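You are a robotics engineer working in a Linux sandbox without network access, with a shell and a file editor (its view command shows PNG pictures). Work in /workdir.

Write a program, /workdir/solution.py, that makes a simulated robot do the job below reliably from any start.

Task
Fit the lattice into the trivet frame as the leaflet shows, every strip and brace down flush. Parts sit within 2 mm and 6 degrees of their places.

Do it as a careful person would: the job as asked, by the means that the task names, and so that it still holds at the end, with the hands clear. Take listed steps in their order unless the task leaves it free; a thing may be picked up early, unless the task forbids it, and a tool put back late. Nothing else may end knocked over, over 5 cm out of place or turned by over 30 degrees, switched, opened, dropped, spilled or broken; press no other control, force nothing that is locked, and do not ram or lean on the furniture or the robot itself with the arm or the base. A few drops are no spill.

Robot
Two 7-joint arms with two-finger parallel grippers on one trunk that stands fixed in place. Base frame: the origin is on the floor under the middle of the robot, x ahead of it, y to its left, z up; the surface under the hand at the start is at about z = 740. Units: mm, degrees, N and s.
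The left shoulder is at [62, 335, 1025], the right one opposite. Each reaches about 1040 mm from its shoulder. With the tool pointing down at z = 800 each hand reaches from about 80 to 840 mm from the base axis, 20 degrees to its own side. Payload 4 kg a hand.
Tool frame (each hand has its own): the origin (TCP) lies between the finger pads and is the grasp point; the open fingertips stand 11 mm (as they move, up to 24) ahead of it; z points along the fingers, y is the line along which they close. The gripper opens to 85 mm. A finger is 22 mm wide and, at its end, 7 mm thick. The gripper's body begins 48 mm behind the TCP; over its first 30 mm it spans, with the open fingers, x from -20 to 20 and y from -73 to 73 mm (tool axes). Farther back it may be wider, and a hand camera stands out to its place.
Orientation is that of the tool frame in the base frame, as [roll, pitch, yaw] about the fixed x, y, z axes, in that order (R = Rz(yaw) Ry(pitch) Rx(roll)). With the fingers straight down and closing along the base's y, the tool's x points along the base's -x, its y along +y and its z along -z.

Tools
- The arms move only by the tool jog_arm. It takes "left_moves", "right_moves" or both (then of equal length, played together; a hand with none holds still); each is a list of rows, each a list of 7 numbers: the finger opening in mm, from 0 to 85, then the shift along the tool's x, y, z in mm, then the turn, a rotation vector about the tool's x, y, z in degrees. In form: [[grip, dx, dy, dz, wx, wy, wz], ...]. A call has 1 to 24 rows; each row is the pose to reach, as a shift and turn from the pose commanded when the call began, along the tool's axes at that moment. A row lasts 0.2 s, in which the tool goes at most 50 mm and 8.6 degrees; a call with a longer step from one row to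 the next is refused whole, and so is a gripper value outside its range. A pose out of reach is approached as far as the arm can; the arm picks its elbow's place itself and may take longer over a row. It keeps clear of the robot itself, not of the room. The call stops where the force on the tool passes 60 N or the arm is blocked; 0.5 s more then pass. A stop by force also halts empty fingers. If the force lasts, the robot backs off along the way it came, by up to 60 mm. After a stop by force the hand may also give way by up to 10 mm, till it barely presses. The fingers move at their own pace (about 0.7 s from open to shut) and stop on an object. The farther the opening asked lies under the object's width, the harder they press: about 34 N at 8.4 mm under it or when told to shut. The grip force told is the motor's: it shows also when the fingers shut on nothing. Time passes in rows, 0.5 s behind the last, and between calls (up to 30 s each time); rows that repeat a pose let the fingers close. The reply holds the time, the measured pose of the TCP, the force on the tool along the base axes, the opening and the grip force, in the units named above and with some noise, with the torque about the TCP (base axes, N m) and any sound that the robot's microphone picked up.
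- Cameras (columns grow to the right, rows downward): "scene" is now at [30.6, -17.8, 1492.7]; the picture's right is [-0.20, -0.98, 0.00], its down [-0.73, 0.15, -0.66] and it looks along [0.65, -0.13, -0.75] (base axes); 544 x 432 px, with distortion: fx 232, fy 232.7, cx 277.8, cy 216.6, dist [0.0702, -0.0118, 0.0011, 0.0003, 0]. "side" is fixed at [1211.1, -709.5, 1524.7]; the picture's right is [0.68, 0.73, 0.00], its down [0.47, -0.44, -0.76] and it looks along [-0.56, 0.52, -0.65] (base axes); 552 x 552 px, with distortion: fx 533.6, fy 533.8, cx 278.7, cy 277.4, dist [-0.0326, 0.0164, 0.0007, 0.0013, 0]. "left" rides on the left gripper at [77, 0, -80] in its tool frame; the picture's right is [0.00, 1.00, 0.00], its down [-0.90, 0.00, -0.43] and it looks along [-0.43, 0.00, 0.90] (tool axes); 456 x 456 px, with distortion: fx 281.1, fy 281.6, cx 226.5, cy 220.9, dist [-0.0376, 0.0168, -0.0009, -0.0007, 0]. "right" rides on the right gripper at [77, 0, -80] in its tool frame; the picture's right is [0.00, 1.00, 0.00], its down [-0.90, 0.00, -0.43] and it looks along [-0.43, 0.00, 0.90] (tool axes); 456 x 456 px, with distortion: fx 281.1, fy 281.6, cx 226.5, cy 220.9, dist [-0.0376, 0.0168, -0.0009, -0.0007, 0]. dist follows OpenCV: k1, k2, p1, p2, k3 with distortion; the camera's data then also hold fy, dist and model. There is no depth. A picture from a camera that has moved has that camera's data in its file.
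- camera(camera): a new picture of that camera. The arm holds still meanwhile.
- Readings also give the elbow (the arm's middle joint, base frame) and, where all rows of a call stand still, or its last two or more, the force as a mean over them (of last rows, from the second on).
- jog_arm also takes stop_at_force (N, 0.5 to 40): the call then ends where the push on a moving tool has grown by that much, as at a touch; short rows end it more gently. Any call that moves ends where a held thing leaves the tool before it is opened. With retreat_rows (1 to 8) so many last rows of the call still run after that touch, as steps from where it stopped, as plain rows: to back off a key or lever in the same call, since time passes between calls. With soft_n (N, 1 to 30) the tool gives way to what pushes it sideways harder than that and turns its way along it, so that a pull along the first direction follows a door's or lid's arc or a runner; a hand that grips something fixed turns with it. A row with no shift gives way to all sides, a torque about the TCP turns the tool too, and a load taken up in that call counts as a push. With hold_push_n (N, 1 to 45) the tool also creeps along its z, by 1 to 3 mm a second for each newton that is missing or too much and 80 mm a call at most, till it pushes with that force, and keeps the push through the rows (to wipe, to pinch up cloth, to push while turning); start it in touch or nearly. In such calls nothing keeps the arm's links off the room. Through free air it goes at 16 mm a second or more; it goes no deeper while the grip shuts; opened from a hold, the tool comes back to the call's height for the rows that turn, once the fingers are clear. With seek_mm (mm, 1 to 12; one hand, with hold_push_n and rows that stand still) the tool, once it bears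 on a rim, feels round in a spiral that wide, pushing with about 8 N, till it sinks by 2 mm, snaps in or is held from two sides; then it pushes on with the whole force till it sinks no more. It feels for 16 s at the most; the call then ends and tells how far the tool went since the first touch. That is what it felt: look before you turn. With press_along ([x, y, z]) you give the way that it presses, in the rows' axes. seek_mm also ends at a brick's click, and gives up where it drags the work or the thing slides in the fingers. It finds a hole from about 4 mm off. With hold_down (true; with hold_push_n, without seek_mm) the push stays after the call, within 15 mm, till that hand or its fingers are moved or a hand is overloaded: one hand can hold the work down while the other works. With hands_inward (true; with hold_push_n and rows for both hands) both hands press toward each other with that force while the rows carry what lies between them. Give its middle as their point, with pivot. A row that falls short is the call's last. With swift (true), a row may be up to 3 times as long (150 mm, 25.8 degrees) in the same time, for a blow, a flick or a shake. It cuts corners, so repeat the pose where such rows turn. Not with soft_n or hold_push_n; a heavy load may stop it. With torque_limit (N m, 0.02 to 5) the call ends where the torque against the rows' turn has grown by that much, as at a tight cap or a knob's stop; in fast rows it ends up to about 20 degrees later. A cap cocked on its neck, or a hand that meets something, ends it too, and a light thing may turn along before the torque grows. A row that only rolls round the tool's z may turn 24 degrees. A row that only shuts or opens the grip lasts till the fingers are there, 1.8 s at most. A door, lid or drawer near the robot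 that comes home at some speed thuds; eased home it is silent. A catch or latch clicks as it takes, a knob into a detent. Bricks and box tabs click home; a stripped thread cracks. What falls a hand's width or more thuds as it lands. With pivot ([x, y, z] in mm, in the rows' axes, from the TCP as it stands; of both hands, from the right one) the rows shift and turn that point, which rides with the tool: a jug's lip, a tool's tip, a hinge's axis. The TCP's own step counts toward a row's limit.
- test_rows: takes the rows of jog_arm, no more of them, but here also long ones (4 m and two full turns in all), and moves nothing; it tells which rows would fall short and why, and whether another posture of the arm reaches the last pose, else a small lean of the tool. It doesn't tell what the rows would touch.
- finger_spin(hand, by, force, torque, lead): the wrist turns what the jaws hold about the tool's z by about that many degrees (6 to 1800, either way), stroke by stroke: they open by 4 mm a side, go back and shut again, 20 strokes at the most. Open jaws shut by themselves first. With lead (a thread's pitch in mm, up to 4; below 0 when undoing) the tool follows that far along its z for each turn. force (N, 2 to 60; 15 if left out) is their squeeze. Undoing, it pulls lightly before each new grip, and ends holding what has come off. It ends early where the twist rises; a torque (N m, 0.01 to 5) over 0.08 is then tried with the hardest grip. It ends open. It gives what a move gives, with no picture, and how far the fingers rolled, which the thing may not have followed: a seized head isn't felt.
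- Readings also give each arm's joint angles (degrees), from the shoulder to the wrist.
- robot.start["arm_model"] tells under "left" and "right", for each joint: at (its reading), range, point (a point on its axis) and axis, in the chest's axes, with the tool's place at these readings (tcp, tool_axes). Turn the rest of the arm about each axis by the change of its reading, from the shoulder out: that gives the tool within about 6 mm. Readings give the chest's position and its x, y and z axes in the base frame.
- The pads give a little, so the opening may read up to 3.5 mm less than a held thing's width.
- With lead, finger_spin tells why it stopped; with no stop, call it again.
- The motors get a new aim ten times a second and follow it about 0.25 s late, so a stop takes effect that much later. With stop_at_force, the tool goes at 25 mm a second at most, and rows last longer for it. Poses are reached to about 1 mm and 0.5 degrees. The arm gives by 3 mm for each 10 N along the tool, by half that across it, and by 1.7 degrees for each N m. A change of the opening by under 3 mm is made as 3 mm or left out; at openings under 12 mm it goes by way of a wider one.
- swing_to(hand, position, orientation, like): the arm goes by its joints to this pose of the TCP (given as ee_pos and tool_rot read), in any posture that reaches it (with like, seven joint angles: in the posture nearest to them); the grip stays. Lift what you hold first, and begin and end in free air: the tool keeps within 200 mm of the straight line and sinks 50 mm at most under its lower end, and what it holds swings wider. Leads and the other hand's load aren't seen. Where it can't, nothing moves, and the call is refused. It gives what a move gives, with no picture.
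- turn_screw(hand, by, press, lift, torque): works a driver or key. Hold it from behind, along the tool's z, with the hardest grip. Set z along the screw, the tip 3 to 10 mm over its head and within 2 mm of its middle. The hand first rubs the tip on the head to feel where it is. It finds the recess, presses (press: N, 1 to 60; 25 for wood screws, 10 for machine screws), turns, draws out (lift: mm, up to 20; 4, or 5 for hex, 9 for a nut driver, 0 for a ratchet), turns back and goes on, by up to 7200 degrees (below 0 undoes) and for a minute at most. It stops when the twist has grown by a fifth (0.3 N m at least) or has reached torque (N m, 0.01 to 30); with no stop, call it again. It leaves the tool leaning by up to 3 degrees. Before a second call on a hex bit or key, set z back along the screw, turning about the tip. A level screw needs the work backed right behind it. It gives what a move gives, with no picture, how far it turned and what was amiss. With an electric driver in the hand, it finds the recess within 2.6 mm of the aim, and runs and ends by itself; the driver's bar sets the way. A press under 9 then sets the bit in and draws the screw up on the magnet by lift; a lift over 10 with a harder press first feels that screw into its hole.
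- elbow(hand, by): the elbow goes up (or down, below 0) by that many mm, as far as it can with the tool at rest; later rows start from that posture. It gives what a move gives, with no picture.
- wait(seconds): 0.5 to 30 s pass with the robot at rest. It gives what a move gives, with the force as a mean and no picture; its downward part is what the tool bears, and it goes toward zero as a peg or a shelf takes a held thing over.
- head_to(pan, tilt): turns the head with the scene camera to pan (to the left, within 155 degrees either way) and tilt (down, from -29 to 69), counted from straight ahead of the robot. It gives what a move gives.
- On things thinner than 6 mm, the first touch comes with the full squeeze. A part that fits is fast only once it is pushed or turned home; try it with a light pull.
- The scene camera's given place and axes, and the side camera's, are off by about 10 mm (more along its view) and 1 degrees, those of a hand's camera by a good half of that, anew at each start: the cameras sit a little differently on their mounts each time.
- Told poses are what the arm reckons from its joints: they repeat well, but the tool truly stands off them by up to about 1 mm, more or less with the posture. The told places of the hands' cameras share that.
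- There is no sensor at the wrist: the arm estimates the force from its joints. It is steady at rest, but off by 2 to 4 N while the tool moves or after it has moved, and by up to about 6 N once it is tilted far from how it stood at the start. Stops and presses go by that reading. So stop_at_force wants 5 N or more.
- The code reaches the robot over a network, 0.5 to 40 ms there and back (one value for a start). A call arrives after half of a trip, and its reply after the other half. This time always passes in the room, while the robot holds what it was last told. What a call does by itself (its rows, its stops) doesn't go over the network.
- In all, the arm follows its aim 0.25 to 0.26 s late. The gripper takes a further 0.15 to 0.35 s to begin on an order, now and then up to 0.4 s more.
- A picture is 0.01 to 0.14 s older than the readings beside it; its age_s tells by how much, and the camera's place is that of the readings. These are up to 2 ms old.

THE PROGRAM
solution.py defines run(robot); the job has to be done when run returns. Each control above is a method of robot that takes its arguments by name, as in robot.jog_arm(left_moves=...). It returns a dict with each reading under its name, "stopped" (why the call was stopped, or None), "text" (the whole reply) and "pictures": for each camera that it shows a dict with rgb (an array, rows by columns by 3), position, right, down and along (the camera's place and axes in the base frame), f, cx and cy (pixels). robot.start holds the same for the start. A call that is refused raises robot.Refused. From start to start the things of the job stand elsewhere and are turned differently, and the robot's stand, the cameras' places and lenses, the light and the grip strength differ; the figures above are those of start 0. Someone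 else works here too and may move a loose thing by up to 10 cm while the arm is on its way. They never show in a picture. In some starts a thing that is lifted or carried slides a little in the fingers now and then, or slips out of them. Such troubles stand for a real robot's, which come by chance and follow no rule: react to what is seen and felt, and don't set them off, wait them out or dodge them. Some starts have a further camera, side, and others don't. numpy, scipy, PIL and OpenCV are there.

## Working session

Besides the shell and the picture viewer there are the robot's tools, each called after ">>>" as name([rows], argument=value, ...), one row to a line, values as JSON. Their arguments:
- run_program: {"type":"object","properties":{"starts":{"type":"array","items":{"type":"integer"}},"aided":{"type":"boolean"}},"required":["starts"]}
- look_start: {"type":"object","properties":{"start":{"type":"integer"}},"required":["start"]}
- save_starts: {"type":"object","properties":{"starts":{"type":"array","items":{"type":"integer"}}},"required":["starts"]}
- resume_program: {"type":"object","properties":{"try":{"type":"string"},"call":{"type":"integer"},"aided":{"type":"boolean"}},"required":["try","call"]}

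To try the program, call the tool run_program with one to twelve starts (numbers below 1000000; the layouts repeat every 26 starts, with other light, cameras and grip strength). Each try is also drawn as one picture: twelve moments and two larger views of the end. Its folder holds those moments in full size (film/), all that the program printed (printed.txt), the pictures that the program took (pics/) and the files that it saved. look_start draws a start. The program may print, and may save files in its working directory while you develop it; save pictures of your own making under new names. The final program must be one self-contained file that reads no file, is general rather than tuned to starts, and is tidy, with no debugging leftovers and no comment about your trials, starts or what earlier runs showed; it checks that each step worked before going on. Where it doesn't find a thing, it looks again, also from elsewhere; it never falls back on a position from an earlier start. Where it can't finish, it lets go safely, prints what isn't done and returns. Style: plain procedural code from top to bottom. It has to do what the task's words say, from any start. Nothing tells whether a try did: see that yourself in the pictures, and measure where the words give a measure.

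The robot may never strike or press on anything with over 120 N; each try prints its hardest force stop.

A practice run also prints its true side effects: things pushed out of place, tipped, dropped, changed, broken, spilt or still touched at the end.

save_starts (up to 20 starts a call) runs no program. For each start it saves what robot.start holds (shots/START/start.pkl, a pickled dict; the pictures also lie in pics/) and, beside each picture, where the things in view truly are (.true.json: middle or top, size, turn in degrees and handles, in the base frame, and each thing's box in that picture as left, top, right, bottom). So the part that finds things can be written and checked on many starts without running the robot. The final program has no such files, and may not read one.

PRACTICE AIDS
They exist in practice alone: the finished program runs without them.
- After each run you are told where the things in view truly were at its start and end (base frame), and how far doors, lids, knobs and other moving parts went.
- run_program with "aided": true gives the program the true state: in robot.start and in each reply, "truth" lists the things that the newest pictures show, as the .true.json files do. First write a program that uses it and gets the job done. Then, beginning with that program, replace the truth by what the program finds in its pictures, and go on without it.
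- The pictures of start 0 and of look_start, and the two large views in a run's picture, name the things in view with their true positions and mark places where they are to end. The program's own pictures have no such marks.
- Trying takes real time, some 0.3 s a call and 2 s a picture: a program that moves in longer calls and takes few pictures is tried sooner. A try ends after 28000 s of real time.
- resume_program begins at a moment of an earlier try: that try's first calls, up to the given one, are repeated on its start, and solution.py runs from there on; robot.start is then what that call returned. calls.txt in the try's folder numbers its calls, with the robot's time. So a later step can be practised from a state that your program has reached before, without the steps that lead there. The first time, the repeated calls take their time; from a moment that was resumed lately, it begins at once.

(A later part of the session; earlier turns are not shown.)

```bash
cd /workdir; cat dev/a_geo.py dev/b_arm.py
```

```text
"""Fit the lattice into the trivet frame: three bearers, three cross strips, eight braces.

Units are mm, degrees and N. Poses are 4 x 4 matrices in the base frame. A part's own axes are
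x along its length, y across its thickness and z up as it sits in the frame. The frame's own x
runs along the bearers, and its origin lies on the bench under its middle.
"""
from types import SimpleNamespace as Thing

import cv2
import numpy as np
from numpy.linalg import inv, norm
from scipy.optimize import least_squares
from scipy.spatial.transform import Rotation

HANDS = ("left", "right")
OTHER = {"left": "right", "right": "left"}
SIDE = {"left": 1, "right": -1}
UP = np.array([0.0, 0.0, 1.0])
BENCH = 740.0
RIM = 28.0
PITCH = 46.0
NOTCH = 6.4
EASED = 0.15
HALF = {"bearer": np.array([93.5, 3.0, 9.0]),
        "cross": np.array([93.5, 3.0, 9.0]),
        "brace": np.array([28.0, 2.5, 9.0])}


# ---------------------------------------------------------------- poses and boxes

def pose(shift=(0, 0, 0), turn=(0, 0, 0)):
    """Pose, or array of poses, from a shift and a rotation vector."""
    shift, turn = np.broadcast_arrays(np.asarray(shift, float), np.asarray(turn, float))
    T = np.zeros(shift.shape[:-1] + (4, 4))
    R = Rotation.from_rotvec(np.radians(turn).reshape(-1, 3)).as_matrix()
    T[..., :3, :3] = R.reshape(T.shape[:-2] + (3, 3))
    T[..., :3, 3] = shift
    T[..., 3, 3] = 1
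    return T


def axes_pose(x, y, z, origin):
    x, y, z, origin = np.broadcast_arrays(x, y, z, origin)
    T = np.zeros(x.shape[:-1] + (4, 4))
    T[..., :3, :] = np.stack([x, y, z, origin], -1)
    T[..., 3, 3] = 1
    return T


def offset(A, B):
    """Shift and rotation vector that lead from A to B, in A's axes."""
    D = inv(A) @ B
    turn = Rotation.from_matrix(D[..., :3, :3].reshape(-1, 3, 3)).as_rotvec(degrees=True)
    return np.concatenate([D[..., :3, 3], turn.reshape(D.shape[:-2] + (3,))], -1)


def nudged(T, step):
    return T @ pose(step[..., :3], step[..., 3:])


def raised(T, height):
    return pose(np.multiply.outer(height, UP)) @ T


def apply(T, points):
    return np.asarray(points, float) @ T[:3, :3].T + T[:3, 3]


def unit(v):
    return v / np.maximum(norm(v, axis=-1, keepdims=True), 1e-9)


def dot(a, b):
    return (a * b).sum(-1)


def grid(*values):
    """All combinations of the given values, one per row."""
    return np.stack(np.meshgrid(*values, indexing="ij"), -1).reshape(-1, len(values)).astype(float)


def boxes(*spans):
    """Boxes from (x0, x1, y0, y1, z0, z1). Each is five rows: three axes, middle, half sizes."""
    spans = np.array(spans, float).reshape(-1, 3, 2)
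    B = np.zeros((len(spans), 5, 3))
    B[:, :3] = np.eye(3)
    B[:, 3] = spans.mean(2)
    B[:, 4] = np.abs(spans[..., 1] - spans[..., 0]) / 2
    return B


def placed(T, B):
    """The boxes B carried by a pose, or by each of an array of poses."""
    out = np.empty(T.shape[:-2] + B.shape)
    out[..., :4, :] = B[:, :4] @ np.swapaxes(T[..., None, :3, :3], -1, -2)
    out[..., 3, :] += T[..., None, :3, 3]
    out[..., 4, :] = B[:, 4]
    return out


def grown(B, margin):
    B = B.copy()
    B[..., 4, :] += margin
    return B


def clearance(A, B, enough=8.0):
    """Gap, up to `enough`, between the boxes B and each of the sets of boxes A; below 0 they overlap."""
    out = np.full(len(A), enough)
    for first in range(0, len(A) if len(B) else 0, 200):
        some = A[first:first + 200]
        apart = some[:, :, None, 3] - B[:, 3]
        outside = np.maximum(np.abs(np.einsum("knmj,mij->knmi", apart, B[:, :3])) - B[:, 4], 0)
        k, n, m = np.nonzero(norm(outside, axis=-1) < norm(some[:, :, 4], axis=-1)[..., None] + enough)
        a, b = some[k, n], B[m]
        skew = np.cross(a[:, :3, None], b[:, None, :3]).reshape(-1, 9, 3)
        axes = np.concatenate([a[:, :3], b[:, :3], skew], 1)
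        gaps = np.abs(axes @ apart[k, n, m][..., None])
        for box in (a, b):
            gaps -= np.abs(axes @ box[:, :3].transpose(0, 2, 1)) @ box[:, 4, :, None]
        length = norm(axes, axis=-1)
        gaps = np.where(length > 1e-3, gaps[..., 0] / np.maximum(length, 1e-3), -np.inf)
        np.minimum.at(out, first + k, gaps.max(1, initial=-np.inf))
    return out


def hidden(eye, points, B):
    """Which points lie behind or in one of the boxes, seen from `eye`."""
    out = np.zeros(len(points), bool)
    if len(points) == 0 or len(B) == 0:
        return out
    rays = (points - eye).astype(np.float32)
    middle = unit(rays.mean(0))
    spread = np.arccos(np.clip((unit(rays) @ middle).min(), -1, 1))
    away = norm(B[:, 3] - eye, axis=1)
    size = np.arcsin(np.minimum(norm(B[:, 4], axis=1) / away, 1))
    size[size > 1.57] = np.pi
    for box in B[np.arccos(np.clip(unit(B[:, 3] - eye) @ middle, -1, 1)) < spread + size]:
        start = (box[:3] @ (eye - box[3])).astype(np.float32)[:, None]
        speed = box[:3].astype(np.float32) @ rays.T + np.float32(1e-6)
        half = np.copysign(box[4].astype(np.float32)[:, None], speed)
        enter, leave = ((-half - start) / speed).max(0), ((half - start) / speed).min(0)
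        out |= (enter < leave) & (enter < 1) & (leave > 0)
    return out


# ---------------------------------------------------------------- shapes of the things

def edge_samples(a, b, normals, widths, spacing):
    """Rows of point, direction, the two faces' normals and their widths, along the edge a-b."""
    length = norm(b - a)
    count = max(1, int(length / spacing))
    inset = min(1.0, length / 4)
    along = inset + (length - 2 * inset) * (np.arange(count) + 0.5) / count
    rest = np.concatenate([unit(b - a), *normals, widths])
    return np.hstack([a + along[:, None] * unit(b - a), np.tile(rest, (count, 1))])


def prism_edges(outline, axis, low, high, spacing, top_only=False):
    """Edge samples of an anticlockwise outline that is drawn out from low to high along an axis."""
    basis = np.roll(np.eye(3), -axis - 1, 0)
    corners = np.array(outline, float) @ basis[:2]
    along = basis[2]
    sides = np.roll(corners, -1, 0) - corners
    normals, lengths = unit(np.cross(sides, along)), norm(sides, axis=1)
    rows = []
    for i, corner in enumerate(corners):
        for level, sign in ((high, 1),) if top_only else ((high, 1), (low, -1)):
            a = corner + level * along
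            widths = (high - low, 6.0 if axis == 2 else 18.0)
            short = spacing / 2 if lengths[i] < 20 else spacing
            rows.append(edge_samples(a, a + sides[i], (normals[i], sign * along), widths, short))
        if not top_only and np.cross(sides[i - 1], sides[i]) @ along > 0:
            rows.append(edge_samples(corner + low * along, corner + high * along,
                                     (normals[i - 1], normals[i]), (lengths[i - 1], lengths[i]), spacing / 2))
    return np.vstack(rows)


def notched(start, end, level, depth):
    """Corners of a side that runs from start to end and has the three notches."""
    way = np.sign(end - start)
    corners = [(start, level)]
    for middle in way * PITCH * np.array([-1, 0, 1]):
        a, b = middle - way * NOTCH / 2, middle + way * NOTCH / 2
        corners += [(a, level), (a, level + depth), (b, level + depth), (b, level)]
    return corners + [(end, level)]


def between_notches(half):
    cuts = [-half] + [k * PITCH + s * NOTCH / 2 for k in (-1, 0, 1) for s in (-1, 1)] + [half]
    return list(zip(cuts[::2], cuts[1::2]))


def rectangle(x, y):
    return [(x, -y), (x, y), (-x, y), (-x, -y)]


# The leaflet's origin is the middle of its lower edge and it faces along x; its sheet leans back.
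LEAFLET_FACE = pose(turn=(0, 62, 0)) @ pose(turn=(0, 0, 90))


def board_shape(half, rail, along, across, high):
    """A board with pairs of rails, `rail` long, at the given places."""
    rails = [(x, y + side * 6.0) for x in (-along, along) for y in across for side in (-1, 1)]
    outlines = [np.add(rectangle(rail / 2, 2.2), middle) for middle in rails]
    return {"half": half,
            "edges": np.vstack([prism_edges(rectangle(*half), 2, 0, 11, 4.0, True)]
                               + [prism_edges(outline, 2, 11, high, 12.0, True) for outline in outlines]),
            "solid": boxes((-half[0], half[0], -half[1], half[1], 0, 11),
                           *[(x - rail / 2, x + rail / 2, y - 2.2, y + 2.2, 11, high) for x, y in rails])}


def build_shapes():
    end, thick, high = HALF["bearer"]
    shoulder = 88.5
    bearer = [(-end, -high), (end, -high)] + notched(end, -end, high, -high - 0.25)
    cross = notched(-shoulder, shoulder, -high, high + 0.25) + [
        (shoulder, 0.4), (end, 0.4), (end, high), (-end, high), (-end, 0.4), (-shoulder, 0.4)]
    tip, web, _ = HALF["brace"]
    brace = [(tip, 0), (tip - web, web), (web - tip, web), (-tip, 0), (web - tip, -web), (tip - web, -web)]
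    wall = notched(89, -89, -89, -5)[:-1]
    opening = [corner for q in range(4) for corner in apply(pose(turn=(0, 0, -90 * q)), np.c_[wall, np.zeros(len(wall))])[:, :2]]
    side = boxes((94, 103, -103, 103, 0, RIM), *[(89, 94, a, b, 0, RIM) for a, b in between_notches(94)])
    point = web / np.sqrt(2)
    points = placed(pose([(tip - web, 0, 0), (web - tip, 0, 0)], (0, 0, 45)), boxes((-point, point, -point, point, -high, high)))
    return {
        "bearer": {"edges": prism_edges([(z, x) for x, z in bearer[::-1]], 1, -thick, thick, 3.0),
                   "solid": boxes((-end, end, -thick, thick, -high, 0),
                                  *[(a, b, -thick, thick, -high, high) for a, b in between_notches(end)])},
        "cross": {"edges": prism_edges([(z, x) for x, z in cross[::-1]], 1, -thick, thick, 3.0),
                  "solid": boxes((-end, end, -thick, thick, 0, high),
                                 *[(a, b, -thick, thick, -high, high) for a, b in between_notches(shoulder)])},
        "brace": {"edges": prism_edges(brace, 2, -high, high, 2.0),
                  "solid": np.vstack([boxes((web - tip, tip - web, -web, web, -high, high)), points[:, 0]])},
        "frame": {"edges": np.vstack([prism_edges(rectangle(103, 103), 2, 0, RIM, 3.0, True),
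                                      prism_edges(opening, 2, 10, RIM, 3.0, True)]),
                  "solid": np.vstack([boxes((-103, 103, -103, 103, 0, 10)),
                                      *placed(pose(turn=np.outer(range(4), 90 * UP)), side)])},
        "strip board": board_shape((115, 135), 22, 67.5, 44 * np.arange(-2.5, 3), 17),
        "brace board": board_shape((100, 105), 40, 48, 50 * np.arange(-1.5, 2), 16),
        "leaflet": {"solid": np.vstack([placed(LEAFLET_FACE, boxes((-210, 210, 0, 297, -5, 0))),
                                        placed(LEAFLET_FACE, boxes((-130, 130, 0, 150, -90, 0))),
                                        boxes((-195, -60, -210, 210, 0, 180))])},
    }


SHAPES = build_shapes()


def build_slots():
    """The parts' places in the frame, with the leaflet's step for each."""
    lines = PITCH * np.array([0, -1, 1])
    slots = [Thing(kind="bearer", step=2, pose=pose((0, y, 19))) for y in lines]
    slots += [Thing(kind="cross", step=3, pose=pose((x, 0, 19), (0, 0, 90))) for x in lines]
    for step, sx in ((4, -1), (5, 1)):
        slots += [Thing(kind="brace", step=step, pose=pose((sx * x, sy * y, 19), (0, 0, -45 * sx * sy)))
                  for sy in (-1, 1) for x, y in ((69, 23), (23, 69))]
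    for slot in slots:
        slot.filled, slot.failures = False, 0
    return slots


def work_shape(job):
    """The frame with the parts that sit in it, as one shape."""
    edges, solid = [SHAPES["frame"]["edges"]], [SHAPES["frame"]["solid"]]
    for slot in job.slots:
        if slot.filled:
            E = SHAPES[slot.kind]["edges"]
            E = E[apply(slot.pose, E[:, :3])[:, 2] > RIM - 0.1][::2]
            turned = (E[:, 3:12].reshape(-1, 3) @ slot.pose[:3, :3].T).reshape(-1, 9)
            edges.append(np.c_[apply(slot.pose, E[:, :3]), turned, E[:, 12:]])
            solid.append(placed(slot.pose, SHAPES[slot.kind]["solid"]))
    return {"edges": np.vstack(edges), "solid": np.vstack(solid)}


# ---------------------------------------------------------------- the hands and arms

UPPER_ARM, FOREARM, WRIST = 420.8, 314.4, 309.5
LONGEST = 724.0
SWIVEL = np.radians(20.0)


def fingertip(opening):
    """How far the fingertips stand ahead of the TCP."""
    return np.sqrt(57.5 ** 2 - (opening / 2 - 5.6) ** 2) - 33.1


def finger_boxes(opening):
    h, tip = opening / 2, fingertip(opening)
    spans = [(-22, 22, -h - 33, h + 33, -98, -56)]
    for s in (-1, 1):
        spans += [(-11, 11, s * h, s * (h + 7.5), tip - 38, tip),
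                  (-14, 14, s * (h + 1), s * (h + 15), tip - 52, tip - 17),
                  (-20, 20, s * (h + 1), s * (h + 33), tip - 72, tip - 42)]
    return boxes(*spans)


def hand_boxes(opening):
    body = boxes((-22, 22, -48, 48, -98, -48), (-46, 46, -46, 46, -WRIST - 40, -88),
                 (40, 85, -48, 48, -205, -160), (40, 108, -25, 25, -125, -81))
    return np.vstack([finger_boxes(opening), body])


def tool_pose(job, hand):
    turn = Rotation.from_euler("xyz", job.read[hand + "_tool_rot"], degrees=True)
    return pose(job.read[hand + "_ee_pos"], turn.as_rotvec(degrees=True))


def arm_points(job, hand, T):
    """Shoulder, elbow and wrist for tool poses T, with the elbow up and swung out a little."""
    shoulder = job.shoulder[hand]
    wrist = T[..., :3, 3] - WRIST * T[..., :3, 2]
    span = np.minimum(norm(wrist - shoulder, axis=-1, keepdims=True), UPPER_ARM + FOREARM - 0.5)
    along = unit(wrist - shoulder)
    left = unit(np.cross(UP, along))
    bend = np.cos(SWIVEL) * np.cross(along, left) + SIDE[hand] * np.sin(SWIVEL) * left
    foot = (UPPER_ARM ** 2 - FOREARM ** 2 + span ** 2) / (2 * span)
    return shoulder, shoulder + foot * along + np.sqrt(np.maximum(UPPER_ARM ** 2 - foot ** 2, 0)) * bend, wrist


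def posture(job, hand, T):
    """Shoulder-to-wrist distance and the three wrist angles that tool poses T ask for."""
    shoulder, elbow, wrist = arm_points(job, hand, T)
    forearm, z = unit(wrist - elbow), T[..., :3, 2]
    elbow_axis = unit(np.cross(elbow - shoulder, forearm))
    wrist_axis = unit(np.cross(forearm, z))
    roll = np.arctan2(dot(np.cross(elbow_axis, wrist_axis), forearm), dot(elbow_axis, wrist_axis))
    bend = np.arccos(np.clip(dot(forearm, z), -1, 1))
    twist = np.arctan2(dot(wrist_axis, -T[..., :3, 0]), dot(wrist_axis, -T[..., :3, 1]))
    return norm(wrist - shoulder, axis=-1), np.degrees(roll), np.degrees(bend), np.degrees(twist)


def room_in_joints(job, hand, T, most_twist=152.0):
    """How far the arm stays from its limits and its stretched postures; below 0 T is not to be used."""
    span, roll, bend, twist = posture(job, hand, T)
    return np.min([LONGEST - span, (span - 330) / 3, 110 - np.abs(roll), bend - 20, 108 - bend, most_twist - np.abs(twist)], 0)


def forearm_box(job, hand, T):
    _, elbow, wrist = arm_points(job, hand, T)
    z = unit(wrist - elbow)
    y = unit(np.cross(UP, z))
    return placed(axes_pose(np.cross(y, z), y, z, elbow), boxes((-50, 50, -50, 50, -50, FOREARM + 40)))


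def arm_boxes(job, hand, T, opening):
    """Boxes round the hand, the forearm and what the hand holds, for an array of tool poses."""
    carried = hand_boxes(opening)
    if job.held[hand]:
        carried = np.vstack([carried, part_box(job.held[hand])])
    return np.concatenate([placed(T, carried), forearm_box(job, hand, T)], -3)


def part_box(part):
    return placed(part.pose, boxes(np.outer(HALF[part.kind], (-1, 1))))


def fixed_things(job):
    """Boxes of the boards, the frame and what sits in it."""
    B = [boxes()] + [placed(board.pose, SHAPES[board.kind]["solid"]) for board in job.boards]
    if job.frame is not None:
        B.append(placed(job.frame, work_shape(job)["solid"]))
    return np.vstack(B)


def loose_things(job, but=None):
    return np.vstack([boxes()] + [part_box(part) for part in job.loose if part is not but])


def leaflet_boxes(job, margin=0.0):
    return boxes() if job.leaflet is None else grown(placed(job.leaflet, SHAPES["leaflet"]["solid"]), margin)


def surroundings(job, but=None):
    """Boxes of all that the hands must not touch, leaving out the part `but`."""
    bench = boxes((-500, 1500, -1500, 1500, 0, job.bench))
    return np.vstack([bench, leaflet_boxes(job, 12), fixed_things(job), loose_things(job, but)])


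def arm_now(job, hand):
    return arm_boxes(job, hand, tool_pose(job, hand), job.read[hand + "_grip_width"])


# ---------------------------------------------------------------- moving

class Trouble(Exception):
    """A step did not work out; the text says which."""


def take_readings(job, reply):
    job.read.update({name: value for name, value in reply.items() if name != "pictures"})


def jog(job, hand, poses, **options):
    """Leads the tool through the poses, one row each. Returns why it was stopped, if it was."""
    poses = list(poses)
    while poses:
        some, poses = poses[:24], poses[24:]
        rows = [[float(job.opening[hand])] + row for row in offset(job.aim[hand], np.array(some)).tolist()]
        try:
            reply = job.robot.jog_arm(**{hand + "_moves": rows}, **options)
        except job.robot.Refused as refusal:
            raise Trouble(f"the {hand} arm refused a move: {refusal}")
        take_readings(job, reply)
        stopped = reply["stopped"]
        job.aim[hand] = tool_pose(job, hand) if stopped else some[-1]
        for holder in HANDS:
            gone = job.read[holder + "_grip_width"] < 1.5 or holder == hand and "left the tool" in (stopped or "")
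            if job.held[holder] and job.opening[holder] == 0 and gone:
                job.held[holder], job.last_seen = None, job.aim[holder][:3, 3]
                raise Trouble(f"a part slipped out of the {holder} hand")
        if stopped:
            return stopped
    return None


def correct_aim(job, hand):
    """Draws the reckoned aim toward the readings; for a tool that is free and at rest."""
    miss = offset(job.aim[hand], tool_pose(job, hand))
    far = norm(miss[:3]) > 2 or norm(miss[3:]) > 0.8
    job.aim[hand] = nudged(job.aim[hand], miss * (1.0 if far else 0.3))


def line(A, B, step=30.0, turn=6.0):
    """Poses from just after A to B, at most `step` and `turn` apart."""
    way = offset(A, B)
    count = int(max(norm(way[:3]) / step, norm(way[3:]) / turn)) + 1
    return list(nudged(A, np.outer(np.arange(1, count + 1) / count, way)))


def slide(job, hand, goal, step=30.0, **options):
    """Straight move to `goal` that ends at rest."""
    return jog(job, hand, line(job.aim[hand], goal, step) + [goal], **options)


def set_opening(job, hand, opening):
    job.opening[hand] = opening
    jog(job, hand, [job.aim[hand]] * 2)
    return job.read[hand + "_grip_width"]


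def from_stance(stance):
    """Tool poses from rows of x, y, z, lean (a level rotation vector) and heading."""
    none = np.zeros(stance.shape[:-1] + (1,))
    lean = pose(stance[..., :3], np.concatenate([stance[..., 3:5], none], -1))
    return lean @ pose(turn=np.concatenate([none, none, stance[..., 5:]], -1)) @ pose(turn=(180, 0, 0))


def to_stance(T):
    lean = unit(np.cross(-UP, T[:3, 2])) * np.degrees(np.arccos(np.clip(-T[2, 2], -1, 1)))
    x = pose(turn=-lean)[:3, :3] @ T[:3, 0]
    return np.r_[T[:3, 3], lean[:2], np.degrees(np.arctan2(x[1], x[0]))]


def route(stances):
    """Tool poses, a row's length apart, along straight legs between stances."""
    legs = []
    for a, b in zip(stances, stances[1:]):
        count = int(max(norm(b[:3] - a[:3]) / 32, norm(b[3:] - a[3:]) / 7)) + 1
        legs.append(a + np.outer(np.arange(1, count + 1) / count, b - a))
    return from_stance(np.vstack(legs))


def plan_route(job, hand, goal):
    """The shortest found way to `goal` that keeps within the joints' ranges and clear of everything."""
    start = job.aim[hand]
    ends = np.array([start, goal])
    opening = max(job.opening[hand], job.read[hand + "_grip_width"])
    things = np.vstack([surroundings(job), grown(arm_now(job, OTHER[hand]), 12)])
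    least_gap = min(10.0, clearance(arm_boxes(job, hand, ends, opening), things, 12.0).min() - 1)
    least_room = min(0.0, room_in_joints(job, hand, ends, 360).min()) - 4
    wound = SIDE[hand] * job.read[hand + "_joint angles"][6]
    a, b = to_stance(start), to_stance(goal)
    headings = b[5] + 360 * np.array([-1, 0, 1])
    choices = []
    for heading in headings[np.abs(headings - a[5]) < 380]:
        end = np.r_[b[:5], heading]
        choices.append([a, end])
        for trial in range(150):
            detour = np.r_[job.random.normal(0, (70, 70, 60)), 0, 0, 0] * (0.3 + trial / 100) + (0, 0, 30, 0, 0, 0)
            shares = ((0.5,), (0.15, 0.85), (0.0, 1.0))[trial % 3]
            vias = [a + share * (end - a) + detour for share in shares]
            for via in vias:
                via[3:5] *= job.random.choice((1.0, 0.5, 0.0))
            choices.append([a, *vias, end])
    choices.sort(key=lambda stances: norm(np.diff(stances, axis=0) * (1, 1, 1, 3, 3, 2), axis=1).sum())
    for stances in choices:
        poses = route(stances)
        twist = np.unwrap(np.r_[wound, posture(job, hand, poses)[3]], period=360)
        if abs(twist[-1]) > 175 or np.abs(twist).max() > max(165, abs(twist[1]) + 3):
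            continue
        if room_in_joints(job, hand, poses, 360).min() < least_room:
            continue
        if clearance(arm_boxes(job, hand, poses, opening), things, 12.0).min() >= least_gap:
            return poses
    return None


def follow(job, hand, poses):
    stopped = jog(job, hand, list(poses) + [poses[-1]])
    miss = offset(poses[-1], tool_pose(job, hand))
    if stopped or norm(miss[:3]) > 6 or norm(miss[3:]) > 3:
        job.aim[hand] = tool_pose(job, hand)
        raise Trouble(f"the {hand} hand did not arrive: {stopped}")
    correct_aim(job, hand)


def effort(job, hand, T):
    """A rough measure, in mm, of the way from where the hand is to each of the poses T."""
    here = tool_pose(job, hand)
    twist = posture(job, hand, T)[3] - SIDE[hand] * job.read[hand + "_joint angles"][6]
    return norm(T[..., :3, 3] - here[:3, 3], axis=-1) + 200 * norm(T[..., :3, 2] - here[:3, 2], axis=-1) + 2 * np.abs(twist)


def park(job, hand):
    """Takes a hand out to its own side, where it is in nobody's way."""
    if SIDE[hand] * job.read[hand + "_ee_pos"][1] > 510 and job.read[hand + "_ee_pos"][2] > 940:
        return
    T = from_stance(grid([520], [SIDE[hand] * 540], [960], [0], [0], np.arange(-180, 180, 20)))
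    T = T[room_in_joints(job, hand, T, 110) > 0]
    for goal in T[np.argsort(effort(job, hand, T))[:6:2]]:
        poses = plan_route(job, hand, goal)
        if poses is not None:
            return follow(job, hand, poses)
    raise Trouble(f"no clear way to the side for the {hand} hand")


def make_room(job, hand, poses):
    """Parks the other hand if it is near where `hand` is to work."""
    if clearance(arm_boxes(job, hand, np.array(poses), job.opening[hand]), arm_now(job, OTHER[hand]), 40.0).min() < 35:
        park(job, OTHER[hand])


def travel(job, hand, goal):
    poses = plan_route(job, hand, goal)
    if poses is None and not job.held[OTHER[hand]]:
        park(job, OTHER[hand])
        poses = plan_route(job, hand, goal)
    if poses is None:
        park(job, hand)
        poses = plan_route(job, hand, goal)
    if poses is None:
        raise Trouble(f"no clear way for the {hand} hand")
    follow(job, hand, poses)
```

```bash
cd /workdir; cat dev/e_plan.py
```

```text
# ---------------------------------------------------------------- choosing grips

SPARE = 12.0
BACK = 60.0
NEVER = np.inf
FRAME_AIR = boxes((-103, 103, -103, 103, 0, 80))
RELEASE_HEIGHTS = {"bearer": (0,), "cross": (0,), "brace": (0, 8, 10)}


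def grip_pose(down, closing, tip, lean, width):
    """Tool pose with the fingertips' middle at `tip`, leaning from `down` about the closing direction."""
    return axes_pose(np.cross(closing, down), closing, down, tip) @ pose(turn=(0, lean, 0)) @ pose((0, 0, -fingertip(width)))


def build_grips(kind):
    """The ways to hold a part: tool poses in its own axes, the width between the fingers, and a cost.

    A way names the part's axes along which the fingers point and close. A depth of 99 means as deep as the part is.
    """
    half, axes = HALF[kind], np.eye(3)
    if kind == "brace":
        ways = [(2, 1, 0.0, (0, 3, 8, 13), (0, 6, 12, 20, 30, 42), (11, 7)),
                (1, 2, 1.0, (0, 8, 16, 21), (0, 7, 14, 22), (99, 3)),
                (0, 1, 3.0, (0,), (0, 15, 30), (16,))]
    else:
        ways = [(2, 1, 0.0, (0, 23, 62), (0, 6, 12, 20, 30, 42), (11, 7)),
                (1, 2, 1.0, (0, 23, 62), (0, 7, 14, 22), (99, 3))]
    pad, rows = np.linspace(-10, 10, 11), []
    for down, closing, base, shifts, leans, depths in ways:
        third = 3 - down - closing
        shifts, leans = (np.union1d(values, np.negative(values)) for values in (shifts, leans))
        for side, flip, shift, lean, depth in grid((1, -1), (1, -1), shifts, leans, depths):
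            reach = min(depth, 2 * half[down] - 0.4 - 11 * abs(np.sin(np.radians(lean))))
            tip = side * (half[down] - reach) * axes[down] + shift * axes[third]
            T = grip_pose(-side * axes[down], flip * axes[closing], tip, lean, 2 * half[closing])
            edge = tip + np.outer(pad, T[:3, 0])
            hold = np.mean((np.abs(edge[:, third]) < half[third] - 2) & (side * edge[:, down] < half[down] - 2.5))
            cost = base + (abs(lean) / 14) ** 1.5 + 2 * abs(shift) / half[0] + 2.5 * (depth < depths[0]) + 3 * (1 - hold)
            if hold > 0.3:
                rows.append((T, 2 * half[closing], cost, depth > 50, closing == 1))
    return Thing(**dict(zip(("poses", "width", "cost", "to_floor", "by_faces"), map(np.array, zip(*rows)))))


GRIPS = {kind: build_grips(kind) for kind in HALF}


def backed(T, distance):
    return T @ pose((0, 0, -distance))


def free_space(job, hand, T, openings, things):
    """The gap, up to 4 mm, between the things and the empty hand at each tool pose with its opening."""
    gaps = np.zeros(len(T))
    openings = np.broadcast_to(openings, len(T))
    for opening in np.unique(openings):
        some = openings == opening
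        gaps[some] = clearance(np.concatenate([placed(T[some], hand_boxes(opening)), forearm_box(job, hand, T[some])], 1), things, 4.0)
    return gaps


def reach_cost(job, hand, T, slack=0.0):
    """What it costs to stand at the tool poses T and a little above them; NEVER where the arm can't."""
    room = np.minimum(room_in_joints(job, hand, T), room_in_joints(job, hand, raised(T, 45)) + 3)
    return np.where((room > -3 * slack) & (T[..., 2, 2] < -0.55), np.maximum(0, 1 - room / 15), NEVER)


def pick_costs(job, hand, part):
    """For each grip: the cost of picking a loose part up with it, the tool pose in the part's axes, the spare opening."""
    grips, things = GRIPS[part.kind], surroundings(job, part)
    best = Thing(cost=np.full(len(grips.cost), NEVER), poses=grips.poses.copy(), spare=np.full(len(grips.cost), SPARE))
    tips = pose(np.outer(fingertip(grips.width), UP))
    for roll, spare in ((0, SPARE), (0, 7), (5, SPARE), (-5, SPARE), (10, SPARE), (-10, SPARE)):
        poses = grips.poses @ tips @ pose(turn=(roll, 0, 0)) @ inv(tips)
        T = part.pose @ poses
        cost = grips.cost + reach_cost(job, hand, T) + 4 * (1 + T[:, 2, 2]) + (SPARE - spare) / 4 + abs(roll) * 0.7
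        cost += 6 * np.array([job.misses.count(way) for way in zip(grips.width, grips.to_floor)])
        cost[(cost >= best.cost) | (roll != 0) & ~grips.by_faces] = NEVER
        for back, extra, least in ((0, 0, -0.7), (2.5, spare, 0.8), (25, spare, 2.0)):
            some = np.isfinite(cost)
            gaps = free_space(job, hand, backed(T[some], back), grips.width[some] + extra, things)
            cost[some] += np.where(gaps < least, NEVER, 2 * np.maximum(0, min(back, 1.8) - gaps) * (back > 0))
        better = cost < best.cost
        best.cost[better], best.poses[better], best.spare[better] = cost[better], poses[better], spare
    return best


def seats_of(slots):
    """Each slot, with each pose in the frame that fills it."""
    turns = [(0, 0, 0), (0, 0, 180), (180, 0, 0), (0, 180, 0)]
    return [(slot, slot.pose @ pose(turn=turn)) for slot in slots for turn in turns[:4 if slot.kind == "brace" else 2]]


def seat_costs(job, hand, kind, poses, slots, slack=0.0):
    """Cost of putting a part in with each of the tool poses (rows, in the part's axes) at each seat (columns),
    and the height at which it has to be let go, so that the fingers stay clear of the lattice."""
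    T = job.frame @ np.array([seat for _, seat in seats_of(slots)]) @ poses[:, None]
    cost = reach_cost(job, hand, T, slack) + 8 * (1 + T[..., 2, 2])
    cost[np.abs(poses[:, 1, 1]) < 0.9] = NEVER
    height, things = np.full(cost.shape, NEVER), surroundings(job)
    for level in RELEASE_HEIGHTS[kind] + (11.5,) * (kind == "brace" and slack > 0):
        some = np.isfinite(cost) & np.isinf(height)
        free = free_space(job, hand, raised(T[some], level), 2 * HALF[kind][1] + 8, things) > 0.9 - slack
        height[some] = np.where(free, level, NEVER)
    return cost + height / 2, height


def placing_costs(job, kind, slots):
    """For each hand, the cost of putting a part into one of the slots with each of the grips."""
    grips = GRIPS[kind]
    return {hand: 2 * grips.cost + seat_costs(job, hand, kind, grips.poses, slots)[0].min(1) for hand in HANDS}


def taking_costs(kind, giver, grip, width, placing):
    """Cost of each grip for the other hand, when it takes over a part that `giver` holds with `grip`.

    If the other hand can't put the part in, it takes it so that it can be stood on the bench.
    """
    grips = GRIPS[kind]
    cost = placing[OTHER[giver]].copy()
    if width > 10:
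        cost = np.minimum(cost, np.where(grips.by_faces & (np.abs(grips.poses[:, 2, 2]) > 0.9), grips.cost + 25, NEVER))
    cost[np.argsort(cost)[160:]] = NEVER
    B = np.vstack([placed(grip, hand_boxes(width + extra)) for extra in (0, SPARE - 4)])
    for own_width in np.unique(grips.width):
        some = np.isfinite(cost) & (grips.width == own_width)
        gaps = clearance(placed(grips.poses[some], hand_boxes(own_width + SPARE)), B, 8.0)
        cost[some] += np.where(gaps < 2.5, NEVER, (8 - gaps) / 2)
    return cost


def on_frame(job, part):
    return clearance(part_box(part)[None], placed(job.frame, FRAME_AIR))[0] < -3


def plan_fetch(job, slots, parts):
    """The best way to pick up one of the parts for one of the slots; None if there is none.

    It goes straight in if it can, else by way of the other hand, else by way of a free spot on the bench.
    """
    kind = slots[0].kind
    grips, placing = GRIPS[kind], placing_costs(job, kind, slots)
    picks = [(part, hand, pick_costs(job, hand, part)) for part in parts for hand in HANDS]
    plans, passing = [], {}

    def note(part, hand, pick, grip, onward):
        plans.append(Thing(cost=pick.cost[grip] + onward, part=part, hand=hand, grip=grip,
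                           pose=pick.poses[grip], spare=pick.spare[grip]))

    for part, hand, pick in picks:
        grip = (pick.cost + placing[hand]).argmin()
        note(part, hand, pick, grip, placing[hand][grip])
        note(part, hand, pick, pick.cost.argmin(), 50 - 20 * grips.by_faces[pick.cost.argmin()])
    for part, hand, pick in picks:
        for grip in np.argsort(pick.cost)[:60]:
            if pick.cost[grip] + 12 >= min(plan.cost for plan in plans):
                break
            if (hand, grip) not in passing:
                passing[hand, grip] = taking_costs(kind, hand, grips.poses[grip], grips.width[grip], placing).min()
            note(part, hand, pick, grip, 12 + passing[hand, grip])
    return min((plan for plan in plans if np.isfinite(plan.cost)), key=lambda plan: plan.cost, default=None)


def plan_touch(job, points, things):
    """Cost, hand and tool pose for the shut fingertips to bear on the first of the points and go on to the others."""
    T = np.array([grip_pose(-UP, pose(turn=turn * UP)[:3, 0], points[0], lean, 0) @ pose((11 * np.sign(lean), 0, 0))
                  for turn, lean in grid(np.arange(0, 360, 15), np.arange(-32, 33, 8))])
    plans = []
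    for hand in HANDS:
        cost = 20 * (1 + T[:, 2, 2]) + effort(job, hand, T) / 1000
        for point in points:
            there = pose(point - points[0]) @ T
            cost += reach_cost(job, hand, there)
            some = np.isfinite(cost)
            cost[some] += np.where(free_space(job, hand, raised(there[some], 2), 0.0, things) < 1.2, NEVER, 0)
        plans.append((cost.min(), hand, T[cost.argmin()]))
    return min(plans, key=lambda plan: plan[0])


def plan_nudge(job, part):
    """Hand, tool pose and shift for drawing a part over the bench to where it lies free and near; None if there is no way."""
    things, box = surroundings(job, part), grown(part_box(part), -1.5)
    moves = grid(np.arange(-105, 106, 15), np.arange(-105, 106, 15), [0])
    moves = moves[norm(moves, axis=1) > 20]
    way = np.min([clearance(placed(pose(share * moves), box), things[1:]) for share in np.linspace(0.1, 1, 10)], 0)
    room = clearance(placed(pose(moves), box), np.vstack([things[1:], placed(job.frame, FRAME_AIR)]), 28.0)
    ends = from_stance(np.c_[part.pose[:3, 3] + moves + 25 * UP, np.zeros((len(moves), 3))])
    span = np.min([posture(job, hand, ends)[0] for hand in HANDS], 0)
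    cost = norm(moves, axis=1) / 25 - room / 2 + np.maximum(0, span - LONGEST + 10) / 5 + job.random.random(len(moves))
    cost += 20 * (way < min(1.0, clearance(box[None], things[1:])[0] - 0.5))
    top = part.pose[:3, 3] + UP * np.min(HALF[part.kind] / np.maximum(np.abs(part.pose[2, :3]), 1e-3))
    for move in moves[np.argsort(cost)[:25]]:
        worth, hand, T = plan_touch(job, top + np.outer((0, 0.5, 1), move), things)
        if np.isfinite(worth):
            return hand, T, move
    return None


def plan_rest(job, hand):
    """A pose for the held part on a free spot of the bench, where it is easy to pick up again."""
    part = job.held[hand]
    up = -part.pose[2, :3]
    axis = 1 + np.abs(up[1:]).argmax()
    roll = 90 * np.round(np.degrees(np.arctan2(up[1], up[2])) / 90)
    spots = grid(np.arange(440, 800, 25), np.arange(-475, 476, 25), [job.bench + HALF[part.kind][axis]], [0], [0], np.arange(0, 360, 30))
    P = pose(spots[:, :3], spots[:, 3:]) @ pose(turn=(roll, 0, 0))
    T = P @ inv(part.pose)
    cost = reach_cost(job, hand, T) + effort(job, hand, T) / 150 + np.maximum(0, np.abs(spots[:, 1]) - 330) / 30
    cost += np.maximum(0, 25 - room_in_joints(job, hand, from_stance(np.c_[spots[:, :2], spots[:, 2] + 25, spots[:, 3:]]), 360)) / 5
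    order = np.argsort(cost)[:np.isfinite(cost).sum()]
    shadow = boxes(np.outer(HALF[part.kind], (-1, 1)))
    things = np.vstack([surroundings(job)[1:], placed(pose(-job.dragged) @ job.frame, FRAME_AIR)])
    order = order[clearance(placed(P[order], shadow), things, 30.0) > 28][:300]
    order = order[free_space(job, hand, raised(T[order], 8), 85.0, surroundings(job)) > 3]
    return P[order[:12]]


def plan_meeting(job, giver, costs):
    """The giver's tool pose and the taker's grip for a hand-over, out of the grips with the given costs."""
    part, taker = job.held[giver], OTHER[giver]
    grips = GRIPS[part.kind]
    places = grid((560, 620, 680), np.arange(-200, 201, 50), job.bench + np.array([130, 180, 240]))
    turns = Rotation.from_quat(job.random.normal(size=(5000, 4))).as_rotvec(degrees=True)
    P = pose(places[job.random.integers(len(places), size=len(turns))], turns)
    room = np.minimum(*[room_in_joints(job, giver, backed(P @ inv(part.pose), back)) for back in (0, BACK)])
    P, room = P[room > 8], room[room > 8]
    A = P @ inv(part.pose)
    over_frame = np.abs(apply(inv(job.frame), P[:, :3, 3])[:, :2]).max(1) < 130
    options = []
    for grip in np.argsort(costs)[:min(6, np.isfinite(costs).sum())]:
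        B = P @ grips.poses[grip]
        both = np.min([room] + [room_in_joints(job, taker, backed(B, back)) for back in (0, BACK)], 0)
        cost = costs[grip] + over_frame + P[:, 2, 3] / 100 - np.minimum(both, 30) / 6 + (effort(job, giver, A) + effort(job, taker, B)) / 500
        options += [(cost[i], A[i], B[i], grip) for i in np.argsort(cost + 99 * (both < 8))[:25] if both[i] > 8]
    things = surroundings(job)
    for _, A, B, grip in sorted(options, key=lambda option: option[0]):
        giving = arm_boxes(job, giver, np.array([A, backed(A, BACK)]), 85.0)
        taking = arm_boxes(job, taker, np.array([B, backed(B, BACK)]), 85.0)
        elbows = clearance(forearm_box(job, giver, A[None]), forearm_box(job, taker, B), 60.0)[0]
        if min(clearance(giving, things, 25.0).min(), clearance(taking, things, 25.0).min()) > 20 and elbows > 50:
            return A, grip
    raise Trouble("no place was found for a hand-over")


def plan_drag(job, goal):
    """Cost, hand and tool pose (in the frame's axes) for sliding the frame to `goal` by its rim."""
    grips = np.array([pose(turn=90 * quarter * UP) @ grip_pose(-UP, np.array([flip, 0, 0]), (96, along, RIM - 12), lean, 14)
                      for quarter, flip, along, lean in grid(range(4), (1, -1), (0, -23, 23, -69, 69), (0, -12, 12, -24, 24))])
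    cost = np.abs(grips[:, :2, 3]).min(1) / 40 + 20 * (1 + grips[:, 2, 2])
    lies, plans = job.frame, []
    for hand in HANDS:
        total = cost + effort(job, hand, lies @ grips) / 1000
        for job.frame in (goal, lies):
            total = total + reach_cost(job, hand, job.frame @ grips)
            some = np.isfinite(total)
            total[some] += np.where(free_space(job, hand, job.frame @ grips[some], 14 + SPARE, surroundings(job)) < 1.5, NEVER, 0)
        plans.append((total.min(), hand, grips[total.argmin()]))
    return min(plans, key=lambda plan: plan[0])


def frame_way_clear(job, goal):
    """Whether the frame can slide straight to `goal` with room to spare."""
    things = [placed(board.pose, SHAPES[board.kind]["solid"][:1]) for board in job.boards]
    outside = [part for part in job.loose if not on_frame(job, part)]
    things = np.vstack(things + [part_box(part) for part in outside] + [leaflet_boxes(job, 10)])
    gaps = clearance(placed(np.array([job.frame] + line(job.frame, goal, 15)), FRAME_AIR), things, 12.0)
    return gaps.min() > min(8, gaps[0] - 1)


def plan_frame_place(job):
    """Where the frame has to lie for the hands to reach all its open slots; None if it can stay."""
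    shifts = grid(np.arange(-220, 121, 10), np.arange(-100, 101, 20), [0])
    frames = pose(shifts) @ job.frame
    cost = norm(shifts, axis=1) / 60 + 3 * shifts.any(1)
    for slot in job.slots:
        if not slot.filled:
            grips = GRIPS[slot.kind]
            usable = grips.by_faces & (grips.cost < 3) & (grips.poses[:, 2, 2] < 0)
            if slot.kind == "cross":
                usable &= np.abs(np.abs((grips.poses @ (0, 0, fingertip(6), 1))[:, 0]) - 23) < 1
            T = frames[:, None] @ slot.pose @ grips.poses[usable]
            supply = sum(part.pose[1, 3] for part in job.loose if part.kind == slot.kind)
            cost += np.min([(2 * grips.cost[usable] + 2 * reach_cost(job, hand, T)).min(1) + 4 * (SIDE[hand] * supply < 0)
                            for hand in HANDS] + [np.full(len(cost), 100)], 0)
    for i in np.argsort(cost):
        if not shifts[i].any():
            return None
        if frame_way_clear(job, frames[i]) and np.isfinite(plan_drag(job, frames[i])[0]):
            return frames[i]
```

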